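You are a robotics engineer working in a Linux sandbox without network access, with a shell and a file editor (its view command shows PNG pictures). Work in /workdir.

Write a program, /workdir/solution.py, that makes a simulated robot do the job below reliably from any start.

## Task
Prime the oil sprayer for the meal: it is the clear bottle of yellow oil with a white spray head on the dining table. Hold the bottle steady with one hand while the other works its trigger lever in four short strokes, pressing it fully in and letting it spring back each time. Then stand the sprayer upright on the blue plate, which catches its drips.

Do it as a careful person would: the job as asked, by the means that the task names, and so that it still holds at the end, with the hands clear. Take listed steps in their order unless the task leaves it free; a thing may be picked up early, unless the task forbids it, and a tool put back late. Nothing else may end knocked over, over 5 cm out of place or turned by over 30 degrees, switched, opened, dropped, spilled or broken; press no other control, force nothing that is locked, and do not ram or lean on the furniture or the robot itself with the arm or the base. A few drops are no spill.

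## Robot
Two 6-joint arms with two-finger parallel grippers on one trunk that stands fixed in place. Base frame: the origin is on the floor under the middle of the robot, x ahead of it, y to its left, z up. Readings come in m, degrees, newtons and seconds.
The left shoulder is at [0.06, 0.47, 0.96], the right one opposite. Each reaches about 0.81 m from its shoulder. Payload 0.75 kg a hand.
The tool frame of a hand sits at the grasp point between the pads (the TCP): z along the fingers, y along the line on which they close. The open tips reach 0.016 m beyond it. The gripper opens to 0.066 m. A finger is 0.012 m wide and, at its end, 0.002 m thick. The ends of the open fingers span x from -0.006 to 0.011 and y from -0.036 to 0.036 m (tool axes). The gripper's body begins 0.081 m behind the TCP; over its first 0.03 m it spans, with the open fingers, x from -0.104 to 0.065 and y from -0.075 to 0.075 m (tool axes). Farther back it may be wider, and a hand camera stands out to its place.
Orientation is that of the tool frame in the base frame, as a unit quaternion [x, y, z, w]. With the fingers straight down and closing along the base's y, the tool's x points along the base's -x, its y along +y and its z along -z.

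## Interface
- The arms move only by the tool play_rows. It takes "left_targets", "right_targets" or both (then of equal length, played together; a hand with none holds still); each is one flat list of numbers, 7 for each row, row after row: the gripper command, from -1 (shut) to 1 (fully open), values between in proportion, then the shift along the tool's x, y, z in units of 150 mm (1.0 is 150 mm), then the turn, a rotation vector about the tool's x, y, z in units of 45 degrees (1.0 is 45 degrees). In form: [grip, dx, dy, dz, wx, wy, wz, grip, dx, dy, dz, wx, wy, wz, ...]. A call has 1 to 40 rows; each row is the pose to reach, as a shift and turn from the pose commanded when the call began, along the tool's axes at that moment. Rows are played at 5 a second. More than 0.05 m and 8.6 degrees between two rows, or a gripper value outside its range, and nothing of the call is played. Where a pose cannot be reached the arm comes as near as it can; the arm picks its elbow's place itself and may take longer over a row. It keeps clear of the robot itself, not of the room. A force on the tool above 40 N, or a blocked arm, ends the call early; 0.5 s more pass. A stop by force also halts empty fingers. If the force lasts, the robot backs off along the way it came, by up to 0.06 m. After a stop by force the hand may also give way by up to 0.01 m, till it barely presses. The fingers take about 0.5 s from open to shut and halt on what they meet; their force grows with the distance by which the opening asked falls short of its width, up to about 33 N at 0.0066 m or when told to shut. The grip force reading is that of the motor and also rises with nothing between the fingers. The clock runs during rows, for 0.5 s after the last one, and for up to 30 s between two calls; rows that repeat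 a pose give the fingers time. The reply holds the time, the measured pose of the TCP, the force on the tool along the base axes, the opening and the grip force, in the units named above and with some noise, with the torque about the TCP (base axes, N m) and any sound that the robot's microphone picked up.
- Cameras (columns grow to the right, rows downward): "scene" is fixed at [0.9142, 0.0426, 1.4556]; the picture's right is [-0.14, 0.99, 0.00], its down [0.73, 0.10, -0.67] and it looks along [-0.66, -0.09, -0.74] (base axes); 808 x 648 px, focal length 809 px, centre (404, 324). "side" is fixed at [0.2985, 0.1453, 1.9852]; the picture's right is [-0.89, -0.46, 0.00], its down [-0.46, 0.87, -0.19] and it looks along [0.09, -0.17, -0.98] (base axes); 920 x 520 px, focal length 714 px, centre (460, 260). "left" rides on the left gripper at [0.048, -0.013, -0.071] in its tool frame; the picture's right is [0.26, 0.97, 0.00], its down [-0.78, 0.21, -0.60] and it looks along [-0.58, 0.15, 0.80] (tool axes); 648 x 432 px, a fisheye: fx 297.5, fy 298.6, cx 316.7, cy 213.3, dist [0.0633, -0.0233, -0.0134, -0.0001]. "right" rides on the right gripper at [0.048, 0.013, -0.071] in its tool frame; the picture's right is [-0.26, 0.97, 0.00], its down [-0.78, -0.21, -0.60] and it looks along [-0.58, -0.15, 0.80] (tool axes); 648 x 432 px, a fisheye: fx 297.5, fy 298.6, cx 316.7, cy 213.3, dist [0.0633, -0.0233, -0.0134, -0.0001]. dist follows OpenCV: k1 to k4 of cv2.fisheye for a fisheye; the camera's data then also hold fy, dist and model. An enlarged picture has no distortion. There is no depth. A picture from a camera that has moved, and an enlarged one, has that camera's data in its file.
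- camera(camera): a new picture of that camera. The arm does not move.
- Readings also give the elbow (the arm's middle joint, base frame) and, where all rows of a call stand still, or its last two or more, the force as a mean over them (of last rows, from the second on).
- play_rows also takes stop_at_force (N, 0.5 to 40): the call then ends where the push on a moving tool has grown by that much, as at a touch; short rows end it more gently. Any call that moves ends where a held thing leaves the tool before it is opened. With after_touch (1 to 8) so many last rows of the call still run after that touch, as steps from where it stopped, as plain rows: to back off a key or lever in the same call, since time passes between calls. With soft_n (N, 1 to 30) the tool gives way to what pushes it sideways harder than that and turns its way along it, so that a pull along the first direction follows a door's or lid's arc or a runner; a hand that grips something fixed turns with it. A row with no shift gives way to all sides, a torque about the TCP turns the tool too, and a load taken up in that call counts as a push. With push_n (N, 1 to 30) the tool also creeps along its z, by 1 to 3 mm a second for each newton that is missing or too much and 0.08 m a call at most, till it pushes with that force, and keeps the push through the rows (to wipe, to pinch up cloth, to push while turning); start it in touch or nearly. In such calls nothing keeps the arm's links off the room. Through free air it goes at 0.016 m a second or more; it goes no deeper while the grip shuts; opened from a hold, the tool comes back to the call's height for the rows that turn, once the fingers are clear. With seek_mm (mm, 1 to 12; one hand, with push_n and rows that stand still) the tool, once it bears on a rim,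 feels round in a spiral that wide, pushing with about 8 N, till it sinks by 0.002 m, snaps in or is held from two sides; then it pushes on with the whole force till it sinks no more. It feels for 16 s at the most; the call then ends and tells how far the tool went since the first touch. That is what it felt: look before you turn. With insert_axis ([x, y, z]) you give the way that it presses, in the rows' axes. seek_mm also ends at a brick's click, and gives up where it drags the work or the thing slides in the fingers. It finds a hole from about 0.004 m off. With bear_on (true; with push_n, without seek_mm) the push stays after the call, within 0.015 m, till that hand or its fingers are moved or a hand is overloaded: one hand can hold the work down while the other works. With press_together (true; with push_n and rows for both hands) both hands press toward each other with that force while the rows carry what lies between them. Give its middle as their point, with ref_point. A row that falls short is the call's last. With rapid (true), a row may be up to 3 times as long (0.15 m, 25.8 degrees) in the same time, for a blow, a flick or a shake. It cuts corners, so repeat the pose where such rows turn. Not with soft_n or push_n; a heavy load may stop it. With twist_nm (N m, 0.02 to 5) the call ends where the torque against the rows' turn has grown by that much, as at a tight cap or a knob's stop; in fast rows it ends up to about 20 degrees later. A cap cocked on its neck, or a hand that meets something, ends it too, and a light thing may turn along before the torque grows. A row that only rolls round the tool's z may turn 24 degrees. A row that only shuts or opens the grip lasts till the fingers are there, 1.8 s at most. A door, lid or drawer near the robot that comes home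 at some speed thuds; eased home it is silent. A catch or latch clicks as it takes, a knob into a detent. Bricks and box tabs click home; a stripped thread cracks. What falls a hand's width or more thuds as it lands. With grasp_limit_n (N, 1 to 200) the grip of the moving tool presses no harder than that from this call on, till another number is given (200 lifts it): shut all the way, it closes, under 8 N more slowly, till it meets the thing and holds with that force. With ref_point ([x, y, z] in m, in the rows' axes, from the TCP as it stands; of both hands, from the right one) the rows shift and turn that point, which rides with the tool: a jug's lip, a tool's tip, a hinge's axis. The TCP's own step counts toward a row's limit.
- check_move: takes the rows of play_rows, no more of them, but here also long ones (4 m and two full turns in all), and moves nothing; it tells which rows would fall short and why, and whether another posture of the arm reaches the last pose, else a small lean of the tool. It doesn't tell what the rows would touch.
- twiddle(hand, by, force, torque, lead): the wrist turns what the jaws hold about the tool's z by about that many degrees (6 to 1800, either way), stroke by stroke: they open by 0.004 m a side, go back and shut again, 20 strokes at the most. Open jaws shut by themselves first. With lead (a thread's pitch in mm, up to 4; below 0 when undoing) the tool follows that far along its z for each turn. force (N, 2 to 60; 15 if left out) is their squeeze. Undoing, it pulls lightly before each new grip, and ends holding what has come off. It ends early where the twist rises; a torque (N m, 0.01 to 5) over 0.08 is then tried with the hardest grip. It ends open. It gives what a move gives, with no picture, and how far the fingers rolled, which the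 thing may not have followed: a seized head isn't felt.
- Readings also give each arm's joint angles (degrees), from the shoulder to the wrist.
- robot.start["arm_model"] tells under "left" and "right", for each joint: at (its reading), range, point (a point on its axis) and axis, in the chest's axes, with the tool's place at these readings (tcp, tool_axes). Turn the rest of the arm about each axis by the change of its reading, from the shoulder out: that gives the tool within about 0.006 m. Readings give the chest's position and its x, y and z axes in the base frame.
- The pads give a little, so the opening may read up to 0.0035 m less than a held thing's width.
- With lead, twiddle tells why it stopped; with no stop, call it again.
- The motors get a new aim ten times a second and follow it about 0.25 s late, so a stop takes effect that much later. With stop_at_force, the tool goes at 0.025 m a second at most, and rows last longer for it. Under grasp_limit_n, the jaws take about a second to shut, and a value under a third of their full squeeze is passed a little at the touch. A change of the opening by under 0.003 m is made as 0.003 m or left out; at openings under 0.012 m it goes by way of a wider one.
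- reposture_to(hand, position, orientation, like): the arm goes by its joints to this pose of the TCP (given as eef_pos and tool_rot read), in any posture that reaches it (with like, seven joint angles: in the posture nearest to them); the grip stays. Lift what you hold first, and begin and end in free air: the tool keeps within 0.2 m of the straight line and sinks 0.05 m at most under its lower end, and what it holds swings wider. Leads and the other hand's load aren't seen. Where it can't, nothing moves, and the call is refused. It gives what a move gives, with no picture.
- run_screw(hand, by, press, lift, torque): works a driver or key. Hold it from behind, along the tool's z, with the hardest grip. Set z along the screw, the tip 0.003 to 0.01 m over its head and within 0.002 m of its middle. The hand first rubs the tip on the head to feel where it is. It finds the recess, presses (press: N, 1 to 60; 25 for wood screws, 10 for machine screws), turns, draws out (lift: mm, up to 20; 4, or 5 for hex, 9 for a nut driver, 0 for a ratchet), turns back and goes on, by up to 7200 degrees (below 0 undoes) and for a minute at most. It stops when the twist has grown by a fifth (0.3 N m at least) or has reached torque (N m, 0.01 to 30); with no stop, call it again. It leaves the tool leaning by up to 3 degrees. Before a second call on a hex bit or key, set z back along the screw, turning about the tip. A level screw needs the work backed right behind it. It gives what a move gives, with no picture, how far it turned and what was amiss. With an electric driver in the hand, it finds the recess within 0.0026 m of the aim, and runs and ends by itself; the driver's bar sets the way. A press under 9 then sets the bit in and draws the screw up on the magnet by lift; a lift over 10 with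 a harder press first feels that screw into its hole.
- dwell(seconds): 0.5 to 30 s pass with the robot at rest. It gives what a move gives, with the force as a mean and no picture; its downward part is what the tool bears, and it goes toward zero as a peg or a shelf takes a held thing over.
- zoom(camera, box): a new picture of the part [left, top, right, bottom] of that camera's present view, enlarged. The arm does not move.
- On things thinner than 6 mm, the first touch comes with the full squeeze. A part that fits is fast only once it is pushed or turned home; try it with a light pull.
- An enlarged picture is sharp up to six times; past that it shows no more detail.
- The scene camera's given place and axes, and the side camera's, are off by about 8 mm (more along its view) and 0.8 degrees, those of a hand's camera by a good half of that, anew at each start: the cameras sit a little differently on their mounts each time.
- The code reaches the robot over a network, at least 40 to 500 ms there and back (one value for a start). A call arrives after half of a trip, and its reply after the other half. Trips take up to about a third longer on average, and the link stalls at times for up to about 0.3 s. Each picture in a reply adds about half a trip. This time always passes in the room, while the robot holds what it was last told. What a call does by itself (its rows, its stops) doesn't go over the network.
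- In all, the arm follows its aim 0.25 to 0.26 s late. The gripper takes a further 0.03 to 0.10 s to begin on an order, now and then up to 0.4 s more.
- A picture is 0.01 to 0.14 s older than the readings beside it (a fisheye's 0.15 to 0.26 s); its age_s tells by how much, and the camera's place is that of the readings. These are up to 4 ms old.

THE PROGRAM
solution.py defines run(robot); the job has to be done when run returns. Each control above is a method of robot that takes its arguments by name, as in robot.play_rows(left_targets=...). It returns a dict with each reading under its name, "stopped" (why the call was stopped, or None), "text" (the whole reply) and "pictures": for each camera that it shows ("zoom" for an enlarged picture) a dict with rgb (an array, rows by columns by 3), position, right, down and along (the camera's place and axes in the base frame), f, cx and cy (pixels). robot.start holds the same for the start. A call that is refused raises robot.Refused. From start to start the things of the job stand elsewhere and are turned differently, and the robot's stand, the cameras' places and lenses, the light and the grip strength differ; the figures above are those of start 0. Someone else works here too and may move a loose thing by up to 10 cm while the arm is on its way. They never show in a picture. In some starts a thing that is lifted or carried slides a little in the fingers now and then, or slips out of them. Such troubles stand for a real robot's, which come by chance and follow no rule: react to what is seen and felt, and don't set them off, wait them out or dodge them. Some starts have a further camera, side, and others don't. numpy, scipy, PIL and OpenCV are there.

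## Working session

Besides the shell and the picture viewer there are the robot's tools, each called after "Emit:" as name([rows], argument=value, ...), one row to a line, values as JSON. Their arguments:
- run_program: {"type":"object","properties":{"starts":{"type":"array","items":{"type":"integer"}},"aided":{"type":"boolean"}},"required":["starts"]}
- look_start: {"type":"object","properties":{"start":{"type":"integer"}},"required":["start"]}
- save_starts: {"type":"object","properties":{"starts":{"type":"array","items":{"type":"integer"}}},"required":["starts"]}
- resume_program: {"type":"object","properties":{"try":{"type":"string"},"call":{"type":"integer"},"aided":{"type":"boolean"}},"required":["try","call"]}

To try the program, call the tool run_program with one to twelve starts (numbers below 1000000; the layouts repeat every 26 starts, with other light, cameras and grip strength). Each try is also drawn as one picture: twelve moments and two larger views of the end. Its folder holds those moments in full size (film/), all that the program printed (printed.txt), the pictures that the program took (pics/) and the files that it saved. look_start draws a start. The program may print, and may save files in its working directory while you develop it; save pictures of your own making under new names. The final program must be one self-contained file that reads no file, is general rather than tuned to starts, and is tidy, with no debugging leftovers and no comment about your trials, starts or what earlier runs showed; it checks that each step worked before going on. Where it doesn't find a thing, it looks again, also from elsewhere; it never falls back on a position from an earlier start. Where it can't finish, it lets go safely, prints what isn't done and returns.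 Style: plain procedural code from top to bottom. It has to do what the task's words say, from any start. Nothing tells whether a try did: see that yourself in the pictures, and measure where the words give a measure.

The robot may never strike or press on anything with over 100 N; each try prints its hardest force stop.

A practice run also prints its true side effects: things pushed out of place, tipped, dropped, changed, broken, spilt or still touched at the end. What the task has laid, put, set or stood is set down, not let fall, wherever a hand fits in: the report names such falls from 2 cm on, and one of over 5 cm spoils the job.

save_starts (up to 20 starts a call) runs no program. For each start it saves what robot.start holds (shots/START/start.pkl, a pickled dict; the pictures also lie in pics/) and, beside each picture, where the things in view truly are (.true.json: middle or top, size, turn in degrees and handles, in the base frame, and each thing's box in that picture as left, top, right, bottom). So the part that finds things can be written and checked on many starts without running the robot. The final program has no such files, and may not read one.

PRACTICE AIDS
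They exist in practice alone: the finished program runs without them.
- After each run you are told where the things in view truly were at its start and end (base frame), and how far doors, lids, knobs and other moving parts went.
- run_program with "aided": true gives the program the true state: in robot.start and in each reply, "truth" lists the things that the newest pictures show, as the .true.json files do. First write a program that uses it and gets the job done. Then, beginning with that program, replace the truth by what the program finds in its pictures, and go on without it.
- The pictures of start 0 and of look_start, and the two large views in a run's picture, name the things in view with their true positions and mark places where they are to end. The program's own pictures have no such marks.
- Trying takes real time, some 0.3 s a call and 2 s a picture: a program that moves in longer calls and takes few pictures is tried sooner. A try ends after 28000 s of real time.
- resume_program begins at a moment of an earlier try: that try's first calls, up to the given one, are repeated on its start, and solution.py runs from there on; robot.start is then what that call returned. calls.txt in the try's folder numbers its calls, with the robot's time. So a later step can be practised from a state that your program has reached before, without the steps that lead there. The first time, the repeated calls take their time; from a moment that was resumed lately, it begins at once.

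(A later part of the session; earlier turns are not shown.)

```bash
cd /workdir; ls; wc -l src/* dev/*; cat src/00_head.py; cat src/10_vision.py
```

```text
__pycache__
bak
dev
exp
pics
runs
shots
solution.py
src
start0
tools
   71 src/00_head.py
  489 src/10_vision.py
  158 src/20_motion.py
  127 src/30_plan.py
  387 src/40_job.py
   38 dev/collect.py
   80 dev/log.py
   20 dev/x1.py
   17 dev/x2.py
   12 dev/x3.py
   22 dev/x4.py
   25 dev/x5.py
   16 dev/x6.py
   11 dev/x7.py
 1473 total
from contextlib import suppress
from types import SimpleNamespace

import cv2
import numpy as np
from scipy.ndimage import gaussian_filter1d, map_coordinates, maximum_filter1d
from scipy.spatial.transform import Rotation

UP = np.array([0.0, 0.0, 1.0])
TABLE = 0.75
PLATE_RADIUS = 0.105
PLATE_RIM = 0.02
PLATE_FLOOR = 0.008
OBSTACLE_RADIUS = 0.04
OIL_RADIUS, OIL_HEIGHTS = 0.0277, (0.005, 0.095)
HEAD_RADIUS, HEAD_HEIGHTS = 0.0233, (0.176, 0.24)
PIVOT = np.array([0.0313, 0.0, 0.22])
TRIGGER_RADIUS = 0.005
TRIGGER_LENGTH = 0.054
TRIGGER_SLANT = 19.0
TRIGGER_TRAVEL = 20.0
TRIGGER_IN = 18.3
TRIGGER_OUT = 6.0
NEAR_MERIT, FAR_MERIT = 1.8, 2.1
NOZZLE_ANGLES = np.arange(-180, 180, 4)
FINGER = np.array([[-0.0223, 0.0056, -0.04], [-0.0018, 0.0, 0.0178], [0.0079, 0.0, 0.0178],
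                   [0.0079, 0.0027, 0.0178], [0.0162, 0.0191, -0.022]])

SIDE = {"left": 1, "right": -1}
OTHER = {"left": "right", "right": "left"}
SHOULDER = {hand: np.array([0.06, 0.47 * side, 0.96]) for hand, side in SIDE.items()}
MIRROR = {"left": np.array([-1, 1, 1, -1, 1, -1]), "right": np.ones(6)}
UPPER_ARM = np.array([0.06, 0.0, 0.3])
FOREARM = 0.3
HAND = 0.2
SAG = np.array([0.0, -1.3, -0.55, 0.0, 0.0, 0.0])
SLACK = np.array([0.15, 1.05, 0.5, 0.0, 0.0, 0.0])
SLACK_GAIN = 10
GIVE = np.array([0.38, 0.32, 0.3, 0.45, 0.45, 3.0])
WEIGHT = 3.5
ROW_UNITS = np.repeat([0.15, np.radians(45)], 3)

PLATFORM_FRONT = 0.18
GRASP_HEIGHT = 0.112
GRASP_PITCH = 15
LOOK_PITCH = 30
LOOK_DISTANCE = 0.14
PRESS_POINT = np.array([0.05, 0.0, 0.18])
PRESS_OVERLAP = 0.004
LIGHTEST_PUSH = 8
HARDEST_PUSH = 24
PRESS_ROLL = 6
PRESS_PITCH = 8
FINGER_WEDGE = 2
HOVER = 0.038
LEG = 0.05
DIRECTIONS = np.arange(-150, 151, 5)
REGRASP_COST = 2.5
CLEARANCE = 0.17
LOOKOUTS = [(40, -18, 87, -3, 93, 10), (29, -3, 70, 3, 108, -30), (13, 13, 49, 10, 113, -63)]
HELD_OPENING = 0.058
GREATEST_SKEW = 16
READY_GAP = 0.022
STROKES = 4
ATTEMPTS = 14


class Trouble(Exception):
    """A step did not go as planned."""


# ---------------------------------------------------------------- geometry

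def unit(v):
    return v / (np.linalg.norm(v, axis=-1, keepdims=True) + 1e-15)


def turn(axis, degrees):
    return Rotation.from_euler(axis, degrees, degrees=True).as_matrix()


def spin(vector):
    return Rotation.from_rotvec(vector).as_matrix()


def wrap(degrees):
    return (degrees + 180) % 360 - 180


def heading(degrees):
    return np.array([np.cos(np.radians(degrees)), np.sin(np.radians(degrees)), 0.0])


def azimuth(v):
    return np.degrees(np.arctan2(v[1], v[0]))


def grid(*axes):
    return np.stack(np.meshgrid(*axes, indexing="ij"), -1).reshape(-1, len(axes))


def span(half, step):
    count = round(half / step)
    return np.arange(-count, count + 1) * step


def cylinder(radius, low, high, rounding):
    """Points on an upright cylinder with rounded rims."""
    rings = []
    for a in np.radians([0, 22, 45, 68, 90]):
        r, rise = radius - rounding * (1 - np.cos(a)), rounding * (1 - np.sin(a))
        rings += [(r, low + rise), (r, high - rise)]
    return np.array([r * heading(a) + z * UP for r, z in rings for a in range(0, 360, 10)])


def sprayer_part(name, pressed=0.0):
    """Points on a convex part, in the sprayer's frame: z up from its foot, x along the nozzle."""
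    if name == "trigger":
        return PIVOT + ROD @ turn("y", pressed - TRIGGER_SLANT).T
    return PARTS[name]


PARTS = {"oil": cylinder(OIL_RADIUS, *OIL_HEIGHTS, 0.002),
         "head": cylinder(HEAD_RADIUS, *HEAD_HEIGHTS, 0.005),
         "nozzle": grid([0.020, 0.0366], [-0.0105, 0.0105], [0.225, 0.239])}
CUES = {"oil": "yellow", "head": "lab", "nozzle": "lab", "trigger": "lab"}
TABLE_SPOTS = grid(np.arange(0.2, 0.9, 0.006), np.arange(-0.6, 0.55, 0.006), [TABLE])
ROD = cylinder(TRIGGER_RADIUS, -TRIGGER_LENGTH, 0.0, 0.0)[:72]


# ---------------------------------------------------------------- pictures

def colour_gains(rgb):
    """Gains that take out a camera's colour cast, judged by the greys among wood and floor."""
    pixels = rgb[::4, ::4].reshape(-1, 3).astype(float)
    pixels = pixels[(pixels.min(1) > 20) & (pixels.max(1) < 245)]
    warmth = pixels[:, 0] / pixels[:, 2]
    low, high = np.percentile(warmth, [12, 24])
    greys = pixels[(warmth >= low) & (warmth <= high)]
    return np.clip(np.median(greys[:, 1:2] / greys, axis=0) * [0.97, 1, 1.05], 0.7, 1.4)


def make_view(picture, gains):
    """A picture's camera model together with the colour maps that the fits work on."""
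    rgb = cv2.GaussianBlur((picture["rgb"] * gains / 255).astype(np.float32), (0, 0), 0.9)
    red, green, blue = cv2.split(rgb)
    yellow = (np.minimum(red, green) - blue - 0.7 * np.abs(0.9 * red - green)) / (red + 0.04)
    rgb = np.minimum(rgb, 1)
    return {"eye": np.array(picture["position"], float),
            "axes": np.array([picture["right"], picture["down"], picture["along"]], float),
            "focal": np.array([picture["f"], picture.get("fy", picture["f"])]),
            "centre": np.array([picture["cx"], picture["cy"]]),
            "dist": picture["dist"] if picture.get("model") == "fisheye" else None,
            "size": np.array(rgb.shape[1::-1]),
            "rgb": rgb,
            "lab": cv2.cvtColor(rgb, cv2.COLOR_RGB2Lab),
            "yellow": np.clip((yellow - 0.03) / 0.35, 0, 1),
            "deep yellow": np.clip((yellow - 0.28) / 0.15, 0, 1),
            "blue": np.clip(((blue - green) / (blue + 0.04) - 0.14) / 0.1, 0, 1),
            "teal": np.clip(((green - red) / (green + 0.08) - 0.14) / 0.06, 0, 1) * (blue < 1.35 * green),
            "screens": []}


def project(view, points):
    local = (points - view["eye"]) @ view["axes"].T
    if view["dist"] is None:
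        flat = local[..., :2] / np.maximum(local[..., 2:], 1e-3)
    else:
        radius = np.linalg.norm(local[..., :2], axis=-1, keepdims=True) + 1e-12
        angle = np.minimum(np.arctan2(radius, local[..., 2:]), 1.3)
        bent = angle * np.polyval([*view["dist"][::-1], 1], angle ** 2)
        flat = local[..., :2] / radius * bent
    return view["centre"] + view["focal"] * flat


def read(image, pixels):
    """Bilinear samples of an image at an array of pixels."""
    at = [pixels[..., 1], pixels[..., 0]]
    if image.ndim == 2:
        return map_coordinates(image, at, order=1, mode="nearest")
    return np.stack([read(image[..., c], pixels) for c in range(3)], -1)


def in_sight(view, points, border=3):
    """Which points lie inside the picture and not behind the hand's own fingers."""
    pixels = project(view, points)
    seen = ((pixels > border) & (pixels < view["size"] - 1 - border)).all(-1)
    if view["dist"] is not None:
        seen &= np.linalg.norm(pixels - view["centre"], axis=-1) < 305
    rays = unit(points - view["eye"])
    for normals in view["screens"]:
        seen &= (rays @ normals.T > 0.012).any(-1)
    return seen


def edge_profiles(view, points, outward, reach, cue):
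    """Edge strength (0 to 1) at each whole pixel along the outward normals of outline points."""
    pixels = project(view, points)
    normals = unit(project(view, points + 1e-4 * outward) - pixels)
    line = pixels[:, None] + np.arange(-reach - 1, reach + 2)[:, None] * normals[:, None]
    sideways = normals[:, None, ::-1] * [1.5, -1.5]
    values = sum(read(view[cue], line + k * sideways) for k in (-1, 0, 1)) / 3
    drop = values[:, :-2] - values[:, 2:]
    if cue == "yellow":
        strength = np.maximum(drop, 0) / 0.15 * np.clip(2 - 2 * values[:, 2:], 0, 1)
    else:
        strength = np.linalg.norm(drop, axis=-1) / 4.0
    return pixels, normals, strength ** 2 / (1 + strength ** 2), strength


def match_scores(view, points, outward, cue, moved, blur):
    """Summed edge strength for several displaced copies (first axis of moved) of an outline."""
    pixels = project(view, points)
    normals = unit(project(view, points + 1e-4 * outward) - pixels)
    offsets = np.round(((project(view, moved) - pixels) * normals).sum(-1)).astype(int)
    reach = min(np.abs(offsets).max(), 200) + 3
    edges = gaussian_filter1d(edge_profiles(view, points, outward, reach, cue)[2], blur, axis=1)
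    found = edges[np.arange(len(points)), np.clip(offsets + reach, 0, 2 * reach)]
    return (found * in_sight(view, moved)).sum(-1)


def snap(view, outlines, place, values, mean, spread, widths):
    """Adjust values so that the placed outlines lie on the picture's edges.

    outlines(values) lists (name, cue, points, outward) and place(name, points, values) carries
    them into the view's frame; mean and spread hold the values where the picture says little.
    """
    values, spread = np.array(values, float), np.array(spread, float)
    for width in widths:
        targets = []
        for name, cue, points, outward in outlines(values):
            here = place(name, points, values)
            reach = int(2 * width) + 2
            pixels, normals, edges, raw = edge_profiles(
                view, here, place(name, points + outward, values) - here, reach, cue)
            near = np.exp(-0.5 * (np.arange(-reach, reach + 1) / width) ** 2)
            peaks = np.zeros_like(edges)
            peaks[:, 1:-1] = (raw[:, 1:-1] >= raw[:, 2:]) & (raw[:, 1:-1] > raw[:, :-2])
            best = np.clip((peaks * edges * near).argmax(1), 1, 2 * reach - 1)
            rows = np.arange(len(best))
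            before, top, after = raw[rows, best - 1], raw[rows, best], raw[rows, best + 1]
            fine = np.clip((after - before) / np.maximum(2 * (2 * top - before - after), 1e-6), -.5, .5)
            targets.append((name, points, pixels + (best - reach + fine)[:, None] * normals, normals,
                            (peaks * edges)[rows, best] * in_sight(view, here)))
        if not targets:
            return values, {}

        def misses(v):
            return [((project(view, place(name, points, v)) - goal) * normals).sum(-1)
                    for name, points, goal, normals, _ in targets]

        strength = np.concatenate([target[4] for target in targets])
        miss = np.concatenate(misses(values))
        slope = np.stack([(np.concatenate(misses(values + 1e-3 * step)) - miss) * 1e3
                          for step in np.diag(spread)], 1)
        change = np.zeros(len(values))
        for softness in (width, width / 2, width / 3):
            weight = strength / (1 + ((miss + slope @ change) / softness) ** 2) / 4
            change = np.linalg.solve(slope.T @ (slope * weight[:, None]) + np.eye(len(values)),
                                     (mean - values) / spread - slope.T @ (weight * miss))
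        values = values + change * spread
    return values, {target[0]: float(np.mean(target[4] * (np.abs(miss) < 1.5)))
                    for target, miss in zip(targets, misses(values))}


# ---------------------------------------------------------------- the hand cameras

def finger_edges(opening, eye):
    """For each finger, the three edges that outline it to the hand camera, with outward normals."""
    fingers = []
    for side in (-1, 1):
        corners = (FINGER + [0, opening / 2, 0]) * [1, side, 1]
        edges = []
        for a, b in ((corners[0], corners[1]), (corners[1], corners[2]), (corners[3], corners[4])):
            normal = unit(np.cross(a - eye, b - eye))
            edges.append((a, b, normal * np.sign(normal @ (eye - corners.mean(0)))))
        fingers.append(edges)
    return fingers


def calibrate_mount(view, tcp, tool, opening):
    """Where a hand camera truly sits in its tool frame, from the outline of the open fingers."""
    eye, axes = (view["eye"] - tcp) @ tool, view["axes"] @ tool
    view = dict(view, eye=eye, axes=axes)
    edges = sum(finger_edges(opening, eye), [])
    along = [np.linspace(0.1, 0.9, 4 + int(300 * np.linalg.norm(b - a))) for a, b, _ in edges]
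    points = np.array([a + t * (b - a) for (a, b, _), ts in zip(edges, along) for t in ts])
    outward = np.array([normal for (_, _, normal), ts in zip(edges, along) for _ in ts])
    shifts = grid(*[span(0.012, 0.0012)] * 3)
    scores = match_scores(view, points, outward, "lab", points + shifts[:, None], 1.5)
    values, quality = snap(view, lambda v: [("fingers", "lab", points, outward)],
                           lambda _, p, v: eye + (p - eye) @ spin(v[3:]).T + v[:3],
                           [*shifts[scores.argmax()], 0, 0, 0], np.zeros(6),
                           [0.004] * 3 + [0.006] * 3, [4, 3, 2, 2])
    twist = spin(values[3:])
    return {"eye": eye - values[:3] @ twist, "axes": axes @ twist, "quality": quality["fingers"]}


def mounted(view, mount, tcp, tool, opening):
    """A hand camera's view, placed by its calibrated mount in the frame of that arm's readings."""
    screens = [np.array([tool @ normal for _, _, normal in edges])
               for edges in finger_edges(opening, mount["eye"])]
    return dict(view, eye=tcp + tool @ mount["eye"], axes=mount["axes"] @ tool.T, screens=screens)


# ---------------------------------------------------------------- finding the sprayer

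def outline(cloud, eye, count):
    """Evenly spaced points on the outline of a convex cloud seen from eye, with outward normals."""
    rays = cloud - eye
    forward = unit(rays.mean(0))
    across = np.linalg.svd(forward[None])[2][1:]
    flat = rays @ across.T / (rays @ forward)[:, None]
    hull = cv2.convexHull(flat.astype(np.float32) * 1000, returnPoints=False).ravel()
    hull = np.append(hull, hull[0])
    arc = np.append(0, np.cumsum(np.linalg.norm(np.diff(flat[hull], axis=0), axis=1)))
    at = (np.arange(count) + 0.5) / count * arc[-1]
    points = np.stack([np.interp(at, arc, cloud[hull, k]) for k in range(3)], 1)
    normals = unit(np.cross(np.diff(cloud[hull], axis=0)[np.searchsorted(arc, at) - 1], points - eye))
    return points, normals * np.sign(normals @ -forward)[:, None]


def part_outline(name, eye, pressed=0.0):
    """The outline of a part that the head leaves visible, all in the sprayer's frame."""
    count = {"oil": 90, "head": 70, "nozzle": 20, "trigger": 44}[name]
    points, outward = outline(sprayer_part(name, pressed), eye, count)
    if name == "head":
        return points, outward
    path = points[:, None] + unit(eye - points)[:, None] * np.arange(0, 0.2, 0.004)[:, None]
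    covered = (np.hypot(path[..., 0], path[..., 1]) < HEAD_RADIUS + 0.001) \
        & (path[..., 2] > 0.135) & (path[..., 2] < 0.239)
    free = ~covered.any(1)
    return points[free], outward[free]


def placed_outline(view, pose, name):
    points, outward = part_outline(name, (view["eye"] - pose["foot"]) @ pose["axes"], pose["pressed"])
    return pose["foot"] + points @ pose["axes"].T, outward @ pose["axes"].T


def upright(foot, nozzle=0.0):
    return {"foot": np.array(foot, float), "axes": turn("z", nozzle), "pressed": 0.0}


def refine_sprayer(view, pose, names, spread, widths):
    """Snap the named parts to the picture. spread: position (m), lean, nozzle, trigger (degrees)."""
    middle = 0.09 * UP

    def posed(v):
        axes = pose["axes"] @ spin([v[3], v[4], 0]) @ turn("z", v[5])
        return dict(pose, foot=pose["foot"] + (pose["axes"] - axes) @ middle + v[:3], axes=axes,
                    pressed=pose["pressed"] + v[6])

    def outlines(v):
        now = posed(v)
        found = []
        for name in names:
            points, outward = part_outline(name, (view["eye"] - now["foot"]) @ now["axes"], now["pressed"])
            seen = in_sight(view, now["foot"] + points @ now["axes"].T)
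            points, outward = points[seen], outward[seen]
            if name == "trigger":
                back = turn("y", now["pressed"])
                points, outward = PIVOT + (points - PIVOT) @ back, outward @ back
            if len(points) > 3:
                found.append((name, CUES[name], points, outward))
        return found

    def place(name, points, v):
        now = posed(v)
        if name == "trigger":
            points = PIVOT + (points - PIVOT) @ turn("y", now["pressed"]).T
        return now["foot"] + points @ now["axes"].T

    position, lean, nozzle, trigger = spread
    values, quality = snap(view, outlines, place, np.zeros(7), np.zeros(7),
                           [position] * 3 + [np.radians(lean)] * 2 + [nozzle, trigger], widths)
    return dict(posed(values), quality=quality)


def sight_shifts(view, pose, reach, steps):
    """A grid of shifts of up to reach, finer across the line of sight than along it."""
    forward = unit(pose["foot"] + 0.1 * pose["axes"][:, 2] - view["eye"])
    across = unit(np.cross(pose["axes"][:, 2], forward))
    fine, coarse = span(reach, reach / steps), span(reach, 2 * reach / steps)
    return grid(fine, fine, coarse) @ np.array([across, np.cross(forward, across), forward])


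def silhouettes(view, feet, axes, radius, low, high):
    """For many poses of a cylinder at once: pixels on its outline, their outward normals and which are in sight."""
    height = ((view["eye"] - feet) * axes).sum(1, keepdims=True)
    radial = view["eye"] - feet - height * axes
    graze = np.arccos(np.minimum(radius / np.linalg.norm(radial, axis=1, keepdims=True), 1))
    part, level = np.linspace(0, 1, 7)[:-1], np.zeros(6)
    angles = np.hstack([graze + level, graze + part * (2 * np.pi * (height > high) - 2 * graze),
                        level - graze, part * (2 * graze - 2 * np.pi * (height < low)) - graze])[..., None]
    heights = low + (high - low) * np.hstack([part, level + 1, 1 - part, level])[:, None]
    toward = unit(radial)[:, None]
    corners = feet[:, None] + heights * axes[:, None] \
        + radius * (np.cos(angles) * toward + np.sin(angles) * np.cross(axes[:, None], toward))
    pixels = project(view, corners)
    sides = np.roll(pixels, -1, 1) - pixels
    return pixels + sides / 2, unit(sides[..., ::-1] * [-1, 1]), in_sight(view, (corners + np.roll(corners, -1, 1)) / 2)


def oriented_edges(view):
    """Maps of edge strength, one for each of eight directions across the edge. Clutter scores near zero."""
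    if "edges" not in view:
        dx, dy = (cv2.Sobel(view["lab"], cv2.CV_32F, *order) / 16 for order in ((1, 0), (0, 1)))
        power = np.array([((dx * np.cos(a) + dy * np.sin(a)) ** 2).sum(-1) for a in np.arange(8) * np.pi / 8], np.float32)
        power = power / (1 + power) * (power / (power.max(0) + 1e-6)) ** 4
        view["edges"] = power - 0.7 * power.mean(0)
    return view["edges"]


def pose_scores(view, feet, axes, blur):
    """How well many poses agree with a picture, seen with a blur: yellow in the oil's outline, edges along the head's."""
    def at(pixels):
        return tuple(np.clip(np.round(pixels).astype(int), 0, view["size"] - 1).T[::-1].swapaxes(1, 2))

    def mean(values, seen):
        return (values * seen).sum(1) / (seen.sum(1) + 4)

    yellow = cv2.GaussianBlur(view["yellow"], (0, 0), blur / 2)
    pixels, normals, seen = silhouettes(view, feet, axes, OIL_RADIUS, *OIL_HEIGHTS)
    inside, outside = (yellow[at(pixels + side * (1 + blur) * normals)] for side in (-1, 1))
    edges = np.tanh(np.array([cv2.GaussianBlur(edge, (0, 0), blur) for edge in oriented_edges(view)]) * blur)

    def edge_score(pixels, normals, seen):
        direction = np.round(np.arctan2(normals[..., 1], normals[..., 0]) * 8 / np.pi).astype(int) % 8
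        return mean(edges[(direction, *at(pixels))], seen)

    return mean(1.3 * inside - outside, seen) + 0.6 * edge_score(pixels, normals, seen) \
        + edge_score(*silhouettes(view, feet, axes, HEAD_RADIUS, *HEAD_HEIGHTS))


def outline_scores(view, pose, names, displace, blur):
    """Edge strength under the named parts' outlines, for each of the copies that displace makes of them."""
    scores = 0
    for name in names:
        points, outward = (array[::2] for array in placed_outline(view, pose, name))
        if len(points):
            scores = scores + match_scores(view, points, outward, CUES[name], displace(points), blur)
    return scores


def align_edges(view, pose, names, reach):
    """Shift a pose, by up to reach, to where the named parts' outlines meet the most edges."""
    shifts = sight_shifts(view, pose, reach, 14)
    step = reach / 14 * view["focal"][0] / np.linalg.norm(pose["foot"] + 0.15 * UP - view["eye"])
    scores = outline_scores(view, pose, names, lambda points: points + shifts[:, None], max(1.5, step / 2))
    return dict(pose, foot=pose["foot"] + shifts[np.argmax(scores - np.linalg.norm(shifts, axis=1) / reach)])


def merit(pose):
    return sum(pose["quality"].values())


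def fit_sprayer(view, pose, reach, lean):
    """The bottle's axis in one picture, from a pose that may be off by reach (one for each of its axes, or for all) and lean.

    A swarm of poses is thinned out and resampled ever more finely; its best members are snapped to the edges.
    """
    random = np.random.default_rng(0)
    middle = pose["foot"] + GRASP_HEIGHT * pose["axes"][:, 2]
    ranges = np.append(np.broadcast_to(reach, 3), np.radians([lean, lean]))
    pixel = np.linalg.norm(middle - view["eye"]) / view["focal"][0]
    swarm = random.uniform(-1, 1, (5000, 5))
    for spread in (0.16, 0.11, 0.07, 0.045, 0.03, 0.02):
        leans = spin((swarm * ranges)[:, 3:] @ pose["axes"].T[:2])
        axes = leans @ pose["axes"][:, 2]
        feet = middle + (swarm * ranges)[:, :3] @ pose["axes"].T - GRASP_HEIGHT * axes
        blur = np.clip(0.8 * spread * np.max(reach) / pixel, 1.5, 12)
        order = np.argsort(0.02 * (swarm ** 2).sum(1) - pose_scores(view, feet, axes, blur))
        swarm = np.repeat(swarm[order[:120]], 12, 0) + random.normal(0, spread, (1440, 5)) * [1, 1, 1, 1.5, 1.5]
    starts = [pose] + [dict(pose, foot=feet[k], axes=leans[k] @ pose["axes"]) for k in order[[0, 15]]]
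    fits = [refine_sprayer(view, start, ["oil", "head"], (0.01, min(lean / 2, 4), 1, 1), [4, 3, 2, 2]) for start in starts]
    for fit in fits:
        fit["quality"]["match"] = pose_scores(view, fit["foot"][None], fit["axes"].T[2:], 2.0)[0]
    return max(fits, key=lambda fit: merit(fit) + 0.1 * (fit is fits[0]))


def nozzle_scores(view, pose):
    """How well the picture supports each of NOZZLE_ANGLES as the nozzle's azimuth."""
    face = pose["foot"] + np.linspace(0.18, 0.23, 8)[:, None] * pose["axes"][:, 2]
    white = np.median(read(view["lab"], project(view, face)), axis=0)
    blur = max(1.0, 0.001 * view["focal"][0] / np.linalg.norm(face[0] - view["eye"]))
    reach = int(3 * blur)
    near = np.exp(-0.5 * (np.arange(-reach, reach + 1) / (1.5 * blur)) ** 2)
    scores = np.zeros(len(NOZZLE_ANGLES))
    for k, angle in enumerate(NOZZLE_ANGLES):
        turned = dict(pose, axes=pose["axes"] @ turn("z", angle - azimuth(pose["axes"][:, 0])))
        for name in ("nozzle", "trigger"):
            points, outward = placed_outline(view, turned, name)
            seen = in_sight(view, points)
            points, outward = points[seen], outward[seen]
            if len(points):
                edges = (edge_profiles(view, points, outward, reach, "lab")[2] * near).max(1)
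                colour = read(view["lab"], project(view, points - 0.003 * outward)) - white
                alike = np.exp(-0.5 * ((colour / [25, 8, 10]) ** 2).sum(1))
                scores[k] += (edges * alike - 0.3).sum()
    return scores


def convincing(pose, least):
    return merit(pose) > least and pose["quality"].get("oil", 0) > least - 1.65


def share(view, image, spots, sideways, heights, nearer=0.0):
    """For each spot on the table, the mean of an image over a panel that stands there facing the camera."""
    across = unit(np.cross(UP, spots - view["eye"]))
    panel = grid(sideways, heights)
    points = (spots + nearer * np.cross(UP, across))[:, None] + panel[:, :1] * across[:, None] + panel[:, 1:] * UP
    seen = in_sight(view, points)
    return (read(image, project(view, points)) * seen).sum(1) / np.maximum(seen.sum(1), len(panel) / 2)


def search_sprayer(view, level, lean):
    """The best fit among the spots on a level that look like yellow oil under a white head, or None."""
    oil, lab = view["deep yellow"], view["lab"]
    tint = np.hypot(lab[..., 1], lab[..., 2]) / (lab[..., 0] + 1)
    white = np.clip((lab[..., 0] - 35) / 25, 0, 1) * np.clip((0.42 - tint) / 0.15, 0, 1)
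    spots = TABLE_SPOTS + (level - TABLE) * UP
    spots = spots[share(view, oil, spots, [0], [0.02, 0.07]) > 0.3]
    body = share(view, oil, spots, [-0.02, 0, 0.02], [0.01, 0.04, 0.07, 0.09])
    beside = share(view, oil, spots, [-0.035, 0.035], [0.02, 0.05, 0.08]) \
        + 0.5 * share(view, oil, spots, [-0.015, 0.015], [0.135, 0.15])
    head = share(view, white, spots, [-0.015, 0, 0.015], [0.18, 0.205, 0.23])
    scores = (body - 0.8 * beside) * (0.3 + 0.7 * head)
    fits = []
    while len(fits) < 4 and scores.max(initial=0) > 0.3:
        spot = spots[scores.argmax()]
        fits.append(fit_sprayer(view, upright(spot), 0.025, lean))
        scores[np.linalg.norm(spots - spot, axis=1) < 0.05] = 0
    fits = [fit for fit in fits if convincing(fit, FAR_MERIT) and abs(fit["foot"][2] - level) < 0.06]
    return max(fits, key=merit, default=None)


# ---------------------------------------------------------------- finding the plate and the obstacles

def search_plate(view):
    """The middle of the blue plate, at the table's height, and a score from 0 to 1."""
    def ring(spots, radii):
        points = spots[:, None] + [r * heading(a) + PLATE_RIM * UP for r in radii for a in range(0, 360, 15)]
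        seen = in_sight(view, points)
        return (read(view["blue"], project(view, points)) * seen).sum(1) \
            / np.maximum(seen.sum(1), 0.6 * seen.shape[1])

    spots = TABLE_SPOTS[::7]
    middle = spots[(ring(spots, [0.04, 0.08]) - ring(spots, [0.125])).argmax()]
    spots = middle + grid(span(0.036, 0.002), span(0.036, 0.002), [0])
    scores = ring(spots, PLATE_RADIUS - np.array([0.004, 0.018, 0.028])) \
        - ring(spots, PLATE_RADIUS + np.array([0.004, 0.01, 0.02]))
    return spots[scores.argmax()], scores.max()


def search_obstacles(view, foot):
    """Spots where a mug, a jug or the like, as wide as OBSTACLE_RADIUS, seems to stand."""
    spots = TABLE_SPOTS[np.linalg.norm((TABLE_SPOTS - foot)[:, :2], axis=1) > 0.095][::2]
    glaze = np.maximum(view["deep yellow"], view["teal"])
    return spots[share(view, glaze, spots, [-0.022, 0, 0.022], [0.02, 0.045, 0.07], 0.033) > 0.8]
```

```bash
cd /workdir; cat src/20_motion.py; cat src/30_plan.py
```

```text
# ---------------------------------------------------------------- the arms

def aim(direction, pitch):
    """Tool axes for fingers that point along an azimuth, pitch degrees below level, camera underneath."""
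    return turn("z", direction) @ turn("y", 90 + pitch)


def forward(hand, joints):
    """Tool pose for the angles of base, shoulder, elbow and the three wrist joints."""
    base, shoulder, elbow, twist, bend, roll = joints
    upper = turn("z", base) @ turn("y", shoulder)
    fore = upper @ turn("y", elbow)
    tool = fore @ turn("ZYZ", [twist, bend, roll])
    return SHOULDER[hand] + upper @ UPPER_ARM + FOREARM * fore[:, 2] + HAND * tool[:, 2], tool


def inverse(hand, tcp, tool):
    """Joint angles for a tool pose, with the elbow up and the wrist bent upward, as work at the table needs."""
    wrist = tcp - HAND * tool[:, 2] - SHOULDER[hand]
    stretch, upper = np.linalg.norm(wrist), np.linalg.norm(UPPER_ARM)
    slope = np.degrees(np.arccos(wrist[2] / stretch))

    def corner(near, far):
        return np.degrees(np.arccos(np.clip((near ** 2 + stretch ** 2 - far ** 2) / (2 * near * stretch), -1, 1)))

    shoulder = slope - corner(upper, FOREARM) - np.degrees(np.arcsin(UPPER_ARM[0] / upper))
    fore = slope + corner(FOREARM, upper)
    rest = (turn("z", azimuth(wrist)) @ turn("y", fore)).T @ tool
    return np.array([azimuth(wrist), shoulder, fore - shoulder, azimuth(-rest[:, 2]),
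                     -np.degrees(np.arccos(np.clip(rest[2, 2], -1, 1))), azimuth(rest[2] * [1, -1, 0])])


def raised(hand, pose):
    """Joint angles that have the wrist as at a pose, but high above everything on the table."""
    return np.append(inverse(hand, pose[0] + CLEARANCE * UP, pose[1])[:3], inverse(hand, *pose)[3:])


def call(job, name, **arguments):
    reply = getattr(job.robot, name)(**arguments)
    if "left_eef_pos" in reply:
        job.readings = reply
    return reply


def pose_of(job, hand):
    return (np.array(job.readings[hand + "_eef_pos"]),
            Rotation.from_quat(job.readings[hand + "_tool_rot"]).as_matrix())


def joints_of(job, hand):
    return inverse(hand, *pose_of(job, hand))


def rotation_vector(matrix):
    return Rotation.from_matrix(matrix).as_rotvec()


def pose_error(job, hand, goal):
    """The shift and the turn (rotation vector) that would take a hand to a goal pose."""
    tcp, tool = pose_of(job, hand)
    return np.array([goal[0] - tcp, rotation_vector(goal[1] @ tool.T)])


def push_lead(hand, joints, force, offset=(0, 0, 0)):
    """How far each joint must be led, in degrees, for the tool to exert a force at an offset along its axes."""
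    places = [tcp + tool @ offset for tcp, tool in
              (forward(hand, joints + np.degrees(step)) for step in 1e-4 * np.eye(7, 6))]
    return GIVE * ((places[:6] - places[6]) @ force) / 1e-4


def sag(job, hand, joints):
    """The lead with which an arm stays at these joint angles under its own weight and its load."""
    return SAG + job.trim[hand] + push_lead(hand, joints, WEIGHT * UP * (hand == job.holder))


def travel(job, hand, joints, halvings=2):
    """Swing an arm through free air to the given joint angles, in shorter legs if one is refused."""
    lead = SAG + np.clip(SLACK_GAIN * (joints - joints_of(job, hand)), -SLACK, SLACK)
    tcp, tool = forward(hand, joints + lead)
    try:
        reply = call(job, "reposture_to", hand=hand, position=tcp.tolist(),
                     orientation=Rotation.from_matrix(tool).as_quat().tolist(),
                     like=np.insert(joints * MIRROR[hand], 2, 0).tolist())
    except job.robot.Refused as refusal:
        if not halvings:
            raise Trouble(f"the {hand} arm finds no way: {refusal}") from refusal
        halfway = (np.delete(job.readings[hand + "_joint angles"], 2) * MIRROR[hand] + joints) / 2
        for leg in (halfway, joints):
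            travel(job, hand, leg, halvings - 1)
        return
    job.lead[hand], job.trim[hand] = lead, np.zeros(6)
    if reply["stopped"]:
        raise Trouble(f"the {hand} arm was stopped on its way: {reply['stopped']}")


def descend(job, hand, pose):
    """Take a hand from up high to a pose near the table, coming down from straight above."""
    travel(job, hand, raised(hand, pose))
    job.low[hand] = True
    travel(job, hand, inverse(hand, *pose))


def play(job, aims, **options):
    """Take arms through lists of joint aims, the first of which is the one that they have now."""
    targets = {}
    for hand, (start, *rest) in aims.items():
        origin, axes = forward(hand, start)
        poses = (forward(hand, joints) for joints in rest)
        steps = [np.append((tcp - origin) @ axes, rotation_vector(axes.T @ tool)) for tcp, tool in poses]
        targets[hand + "_targets"] = np.insert(steps / ROW_UNITS, 0, job.grip[hand], 1).ravel().tolist()
    stopped = call(job, "play_rows", **targets, **options)["stopped"]
    for hand in aims:
        joints = joints_of(job, hand)
        balance = sag(job, hand, joints)
        job.lead[hand] = balance + np.clip(aims[hand][-1] - joints - balance, -SLACK, SLACK) * (not stopped)
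    return stopped


def drive(job, hand, goal, speed, **options):
    """Play one straight move and return why it was stopped, if it was.

    Friction leaves every joint some slack: each is led by that much the way it has to go, and let go at the end.
    """
    (tcp, tool), (shift, twist) = pose_of(job, hand), pose_error(job, hand, goal)
    rows = int(np.clip(np.ceil(5 * (np.linalg.norm(shift) + 0.3 * np.linalg.norm(twist)) / speed), 2, 36))
    joints = joints_of(job, hand)
    aims = [joints + job.lead[hand]]
    slack = job.lead[hand] - sag(job, hand, joints)
    for phase in np.linspace(0, 1, rows + 1)[1:]:
        part = phase - 0.1 * np.sin(2 * np.pi * phase)
        before, joints = joints, inverse(hand, tcp + part * shift, spin(part * twist) @ tool)
        slack = np.clip(slack + SLACK_GAIN * (joints - before), -SLACK, SLACK)
        aims.append(joints + sag(job, hand, joints) + slack)
    return play(job, {hand: aims + [aims[-1]] * 3 + [aims[-1] - slack]}, **options)


def move(job, hand, goal, speed, tolerance):
    """Move in a straight line and correct until the readings show the hand at its goal.

    What shoulder and elbow fall short by is put down to gravity and kept as a trim for the moves that follow.
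    """
    for _ in range(5):
        if np.linalg.norm(pose_error(job, hand, goal) * [[1], [0.1]], axis=1).max() < tolerance:
            return
        stopped = drive(job, hand, goal, speed)
        if stopped:
            raise Trouble(f"a move of the {hand} hand was stopped: {stopped}")
        shortfall = (inverse(hand, *goal) - joints_of(job, hand)) * (SAG != 0)
        job.trim[hand] = np.clip(job.trim[hand] + 0.6 * shortfall, -1.5, 1.5)
    if np.linalg.norm(pose_error(job, hand, goal)[0]) > tolerance + 0.006:
        raise Trouble(f"the {hand} hand does not get to its goal")


def set_grip(job, hand, grip):
    job.grip[hand] = grip
    call(job, "play_rows", **{hand + "_targets": [grip, 0, 0, 0, 0, 0, 0] * 4})


# ---------------------------------------------------------------- planning

def hold_pose(foot, direction, standoff=0.0):
    """The tool pose for a grasp round the glass from the side, or for a place short of it."""
    return foot + GRASP_HEIGHT * UP - standoff * heading(direction), aim(direction, GRASP_PITCH)


def backed_off(pose, rise):
    """The pose from which a hand takes its first look, before it goes in to a working pose."""
    direction = azimuth(pose[1][:, 2])
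    return pose[0] + rise * UP - LOOK_DISTANCE * heading(direction), aim(direction, LOOK_PITCH)


def trigger_tip(sprayer):
    return sprayer["foot"] + sprayer["axes"] @ PRESS_POINT


def press_pose(sprayer, skew, standoff=0.0):
    """The tool pose that has the side of the fingers ready before the trigger, or a place short of it.

    skew is the angle from the holding hand's direction to the nozzle. Whatever it is, the two hands face
    each other, so that the push goes straight onto a holding finger and does not tip the bottle between the pads.
    """
    side = np.sign(skew)
    axes = sprayer["axes"] @ turn("z", 90 * side - skew)
    return (trigger_tip(sprayer) + axes @ [READY_GAP, side * (PRESS_OVERLAP - standoff), 0],
            axes @ turn("y", PRESS_ROLL) @ aim(side * (90 + FINGER_WEDGE), PRESS_PITCH))


def strain(hand, pose):
    """A cost that grows as an arm nears its limits and is infinite beyond them."""
    stretch = np.linalg.norm(pose[0] - HAND * pose[1][:, 2] - SHOULDER[hand])
    _, shoulder, _, twist, bend, _ = inverse(hand, *pose)
    excess = np.array([(stretch - 0.51) / 0.07, (0.3 - stretch) / 0.1, (shoulder - 50) / 13,
                       (abs(twist) - 115) / 35, (-bend - 70) / 30])
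    return np.inf if excess.max() > 1 else (np.maximum(excess, 0) ** 2).sum()


def hold_cost(scene, hand, foot, direction, standoff=0.0):
    """The cost of holding the bottle at a spot, with room for the hand to come and go by standoff."""
    trail = foot - np.arange(0.04, 0.13 + standoff, 0.02)[:, None] * heading(direction)
    room = np.linalg.norm((scene.obstacles[:, None] - trail)[..., :2], axis=2).min(initial=1) - OBSTACLE_RADIUS
    if room < 0.03 or trail[-1, 0] < PLATFORM_FRONT + 0.02:
        return np.inf
    far_out = strain(hand, backed_off(hold_pose(foot, direction), 0.02)) if standoff else 0
    return max(strain(hand, hold_pose(foot, direction)), far_out) + 2 * (max(0.08 - room, 0) / 0.04) ** 2


def grasp_costs(scene, hand, foot):
    return np.array([hold_cost(scene, hand, foot, direction, 0.1) for direction in DIRECTIONS])


def way_clear(scene, hand, start, end):
    """Whether the held bottle can go straight from one (foot, direction) to another."""
    return all(np.isfinite(hold_cost(scene, hand, start[0] + part * (end[0] - start[0]),
                                     start[1] + part * (end[1] - start[1])))
               for part in np.linspace(0.15, 0.85, 6))


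def leverage(foot, direction):
    """The longer of the lever arms that a push in a direction has about the arms' base joints."""
    return max(abs(np.cross(foot - shoulder, heading(direction))[2]) for shoulder in SHOULDER.values())


def corridor(scene):
    """Spots on the free stretch of table between the plate and the place where the sprayer was found."""
    way = (scene.home - scene.plate) * [1, 1, 0]
    return [scene.plate + away * unit(way) for away in np.arange(PLATE_RADIUS + 0.055, np.linalg.norm(way) + 0.02, 0.03)]


def choose_station(scene, hand, skew):
    """The cheapest (cost, foot, direction) at which one hand holds the bottle for the other to press.

    skew is the angle from the holding hand's direction to the nozzle.
    """
    stations = []
    for foot in (scene.plate, *corridor(scene)):
        away = np.linalg.norm(foot - scene.plate)
        for direction in -SIDE[hand] * np.arange(50, 131, 2.5):
            pressing = press_pose(upright(foot + HOVER * UP, direction + skew), skew)
            cost = hold_cost(scene, hand, foot, direction) + (0.5 + 2 * away) * (away > 0) \
                + (max(leverage(foot, direction + 90) - 0.44, 0) / 0.04) ** 2 \
                + max(strain(OTHER[hand], pose) for pose in (pressing, backed_off(pressing, -0.03)))
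            stations.append((cost, foot, direction))
    return min(stations, key=lambda station: station[0])


def choose_placing(scene, hand, direction):
    """The cheapest (cost, foot, direction) with which a hand that points in a direction stands the bottle on the plate."""
    costs = grasp_costs(scene, hand, scene.plate) + np.abs(DIRECTIONS - direction) / 100
    return costs.min(), scene.plate, DIRECTIONS[costs.argmin()]


def plan_grasp(scene, primed):
    """The next grasp: the one that finishes the job or, failing that, one that stands the bottle handier.

    To be primed, the bottle has to be held with its trigger to one side of the hand.
    """
    nozzles = np.arange(0, 360, 5)
    spots = [scene.foot, *corridor(scene)[::2]]
    costs = {hand: np.array([grasp_costs(scene, hand, spot) for spot in spots]) for hand in SIDE}
    finishing = np.full((len(spots), len(nozzles)), np.inf)
    options = []
    for hand in SIDE:
        placing = choose_placing(scene, hand, -90 * SIDE[hand])
        for skew in (90, -90):
            cost, foot, direction = placing if primed else choose_station(scene, hand, skew)
            askew = wrap(nozzles[:, None] - DIRECTIONS - skew) * (not primed)
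            total = cost + placing[0] + costs[hand][:, None] + np.where(np.abs(askew) > 7, np.inf, (askew / 8) ** 2)
            finishing = np.minimum(finishing, total.min(2))
            options += [(value, hand, DIRECTIONS[k], foot, direction, True)
                        for k, value in enumerate(total[0, round(scene.nozzle / 5) % len(nozzles)]) if value < np.inf]
    detour = 2 * REGRASP_COST + np.abs(wrap(nozzles[:, None] - nozzles)) / 30
    finishing = np.minimum(finishing, (finishing[:, None] + detour).min(2))
    turns = DIRECTIONS - DIRECTIONS[:, None]
    for hand in SIDE:
        for spot, leaving, remaining in zip(spots, costs[hand], finishing):
            total = REGRASP_COST + costs[hand][0][:, None] + leaving + np.abs(turns) / 200 \
                + maximum_filter1d(remaining, 5, mode="wrap")[(round(scene.nozzle / 5) + turns // 5) % len(nozzles)]
            options += [(total[i, k], hand, DIRECTIONS[i], spot, DIRECTIONS[k], False)
                        for i, k in np.argwhere(total < np.inf)]
    for cost, hand, grasp, foot, direction, final in sorted(options, key=lambda option: option[0]):
        if way_clear(scene, hand, (scene.foot, grasp), (foot, direction)):
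            return SimpleNamespace(hand=hand, grasp=grasp, foot=foot, direction=direction, final=final, cost=cost)
    raise Trouble("no hand can take the sprayer where it stands")
```

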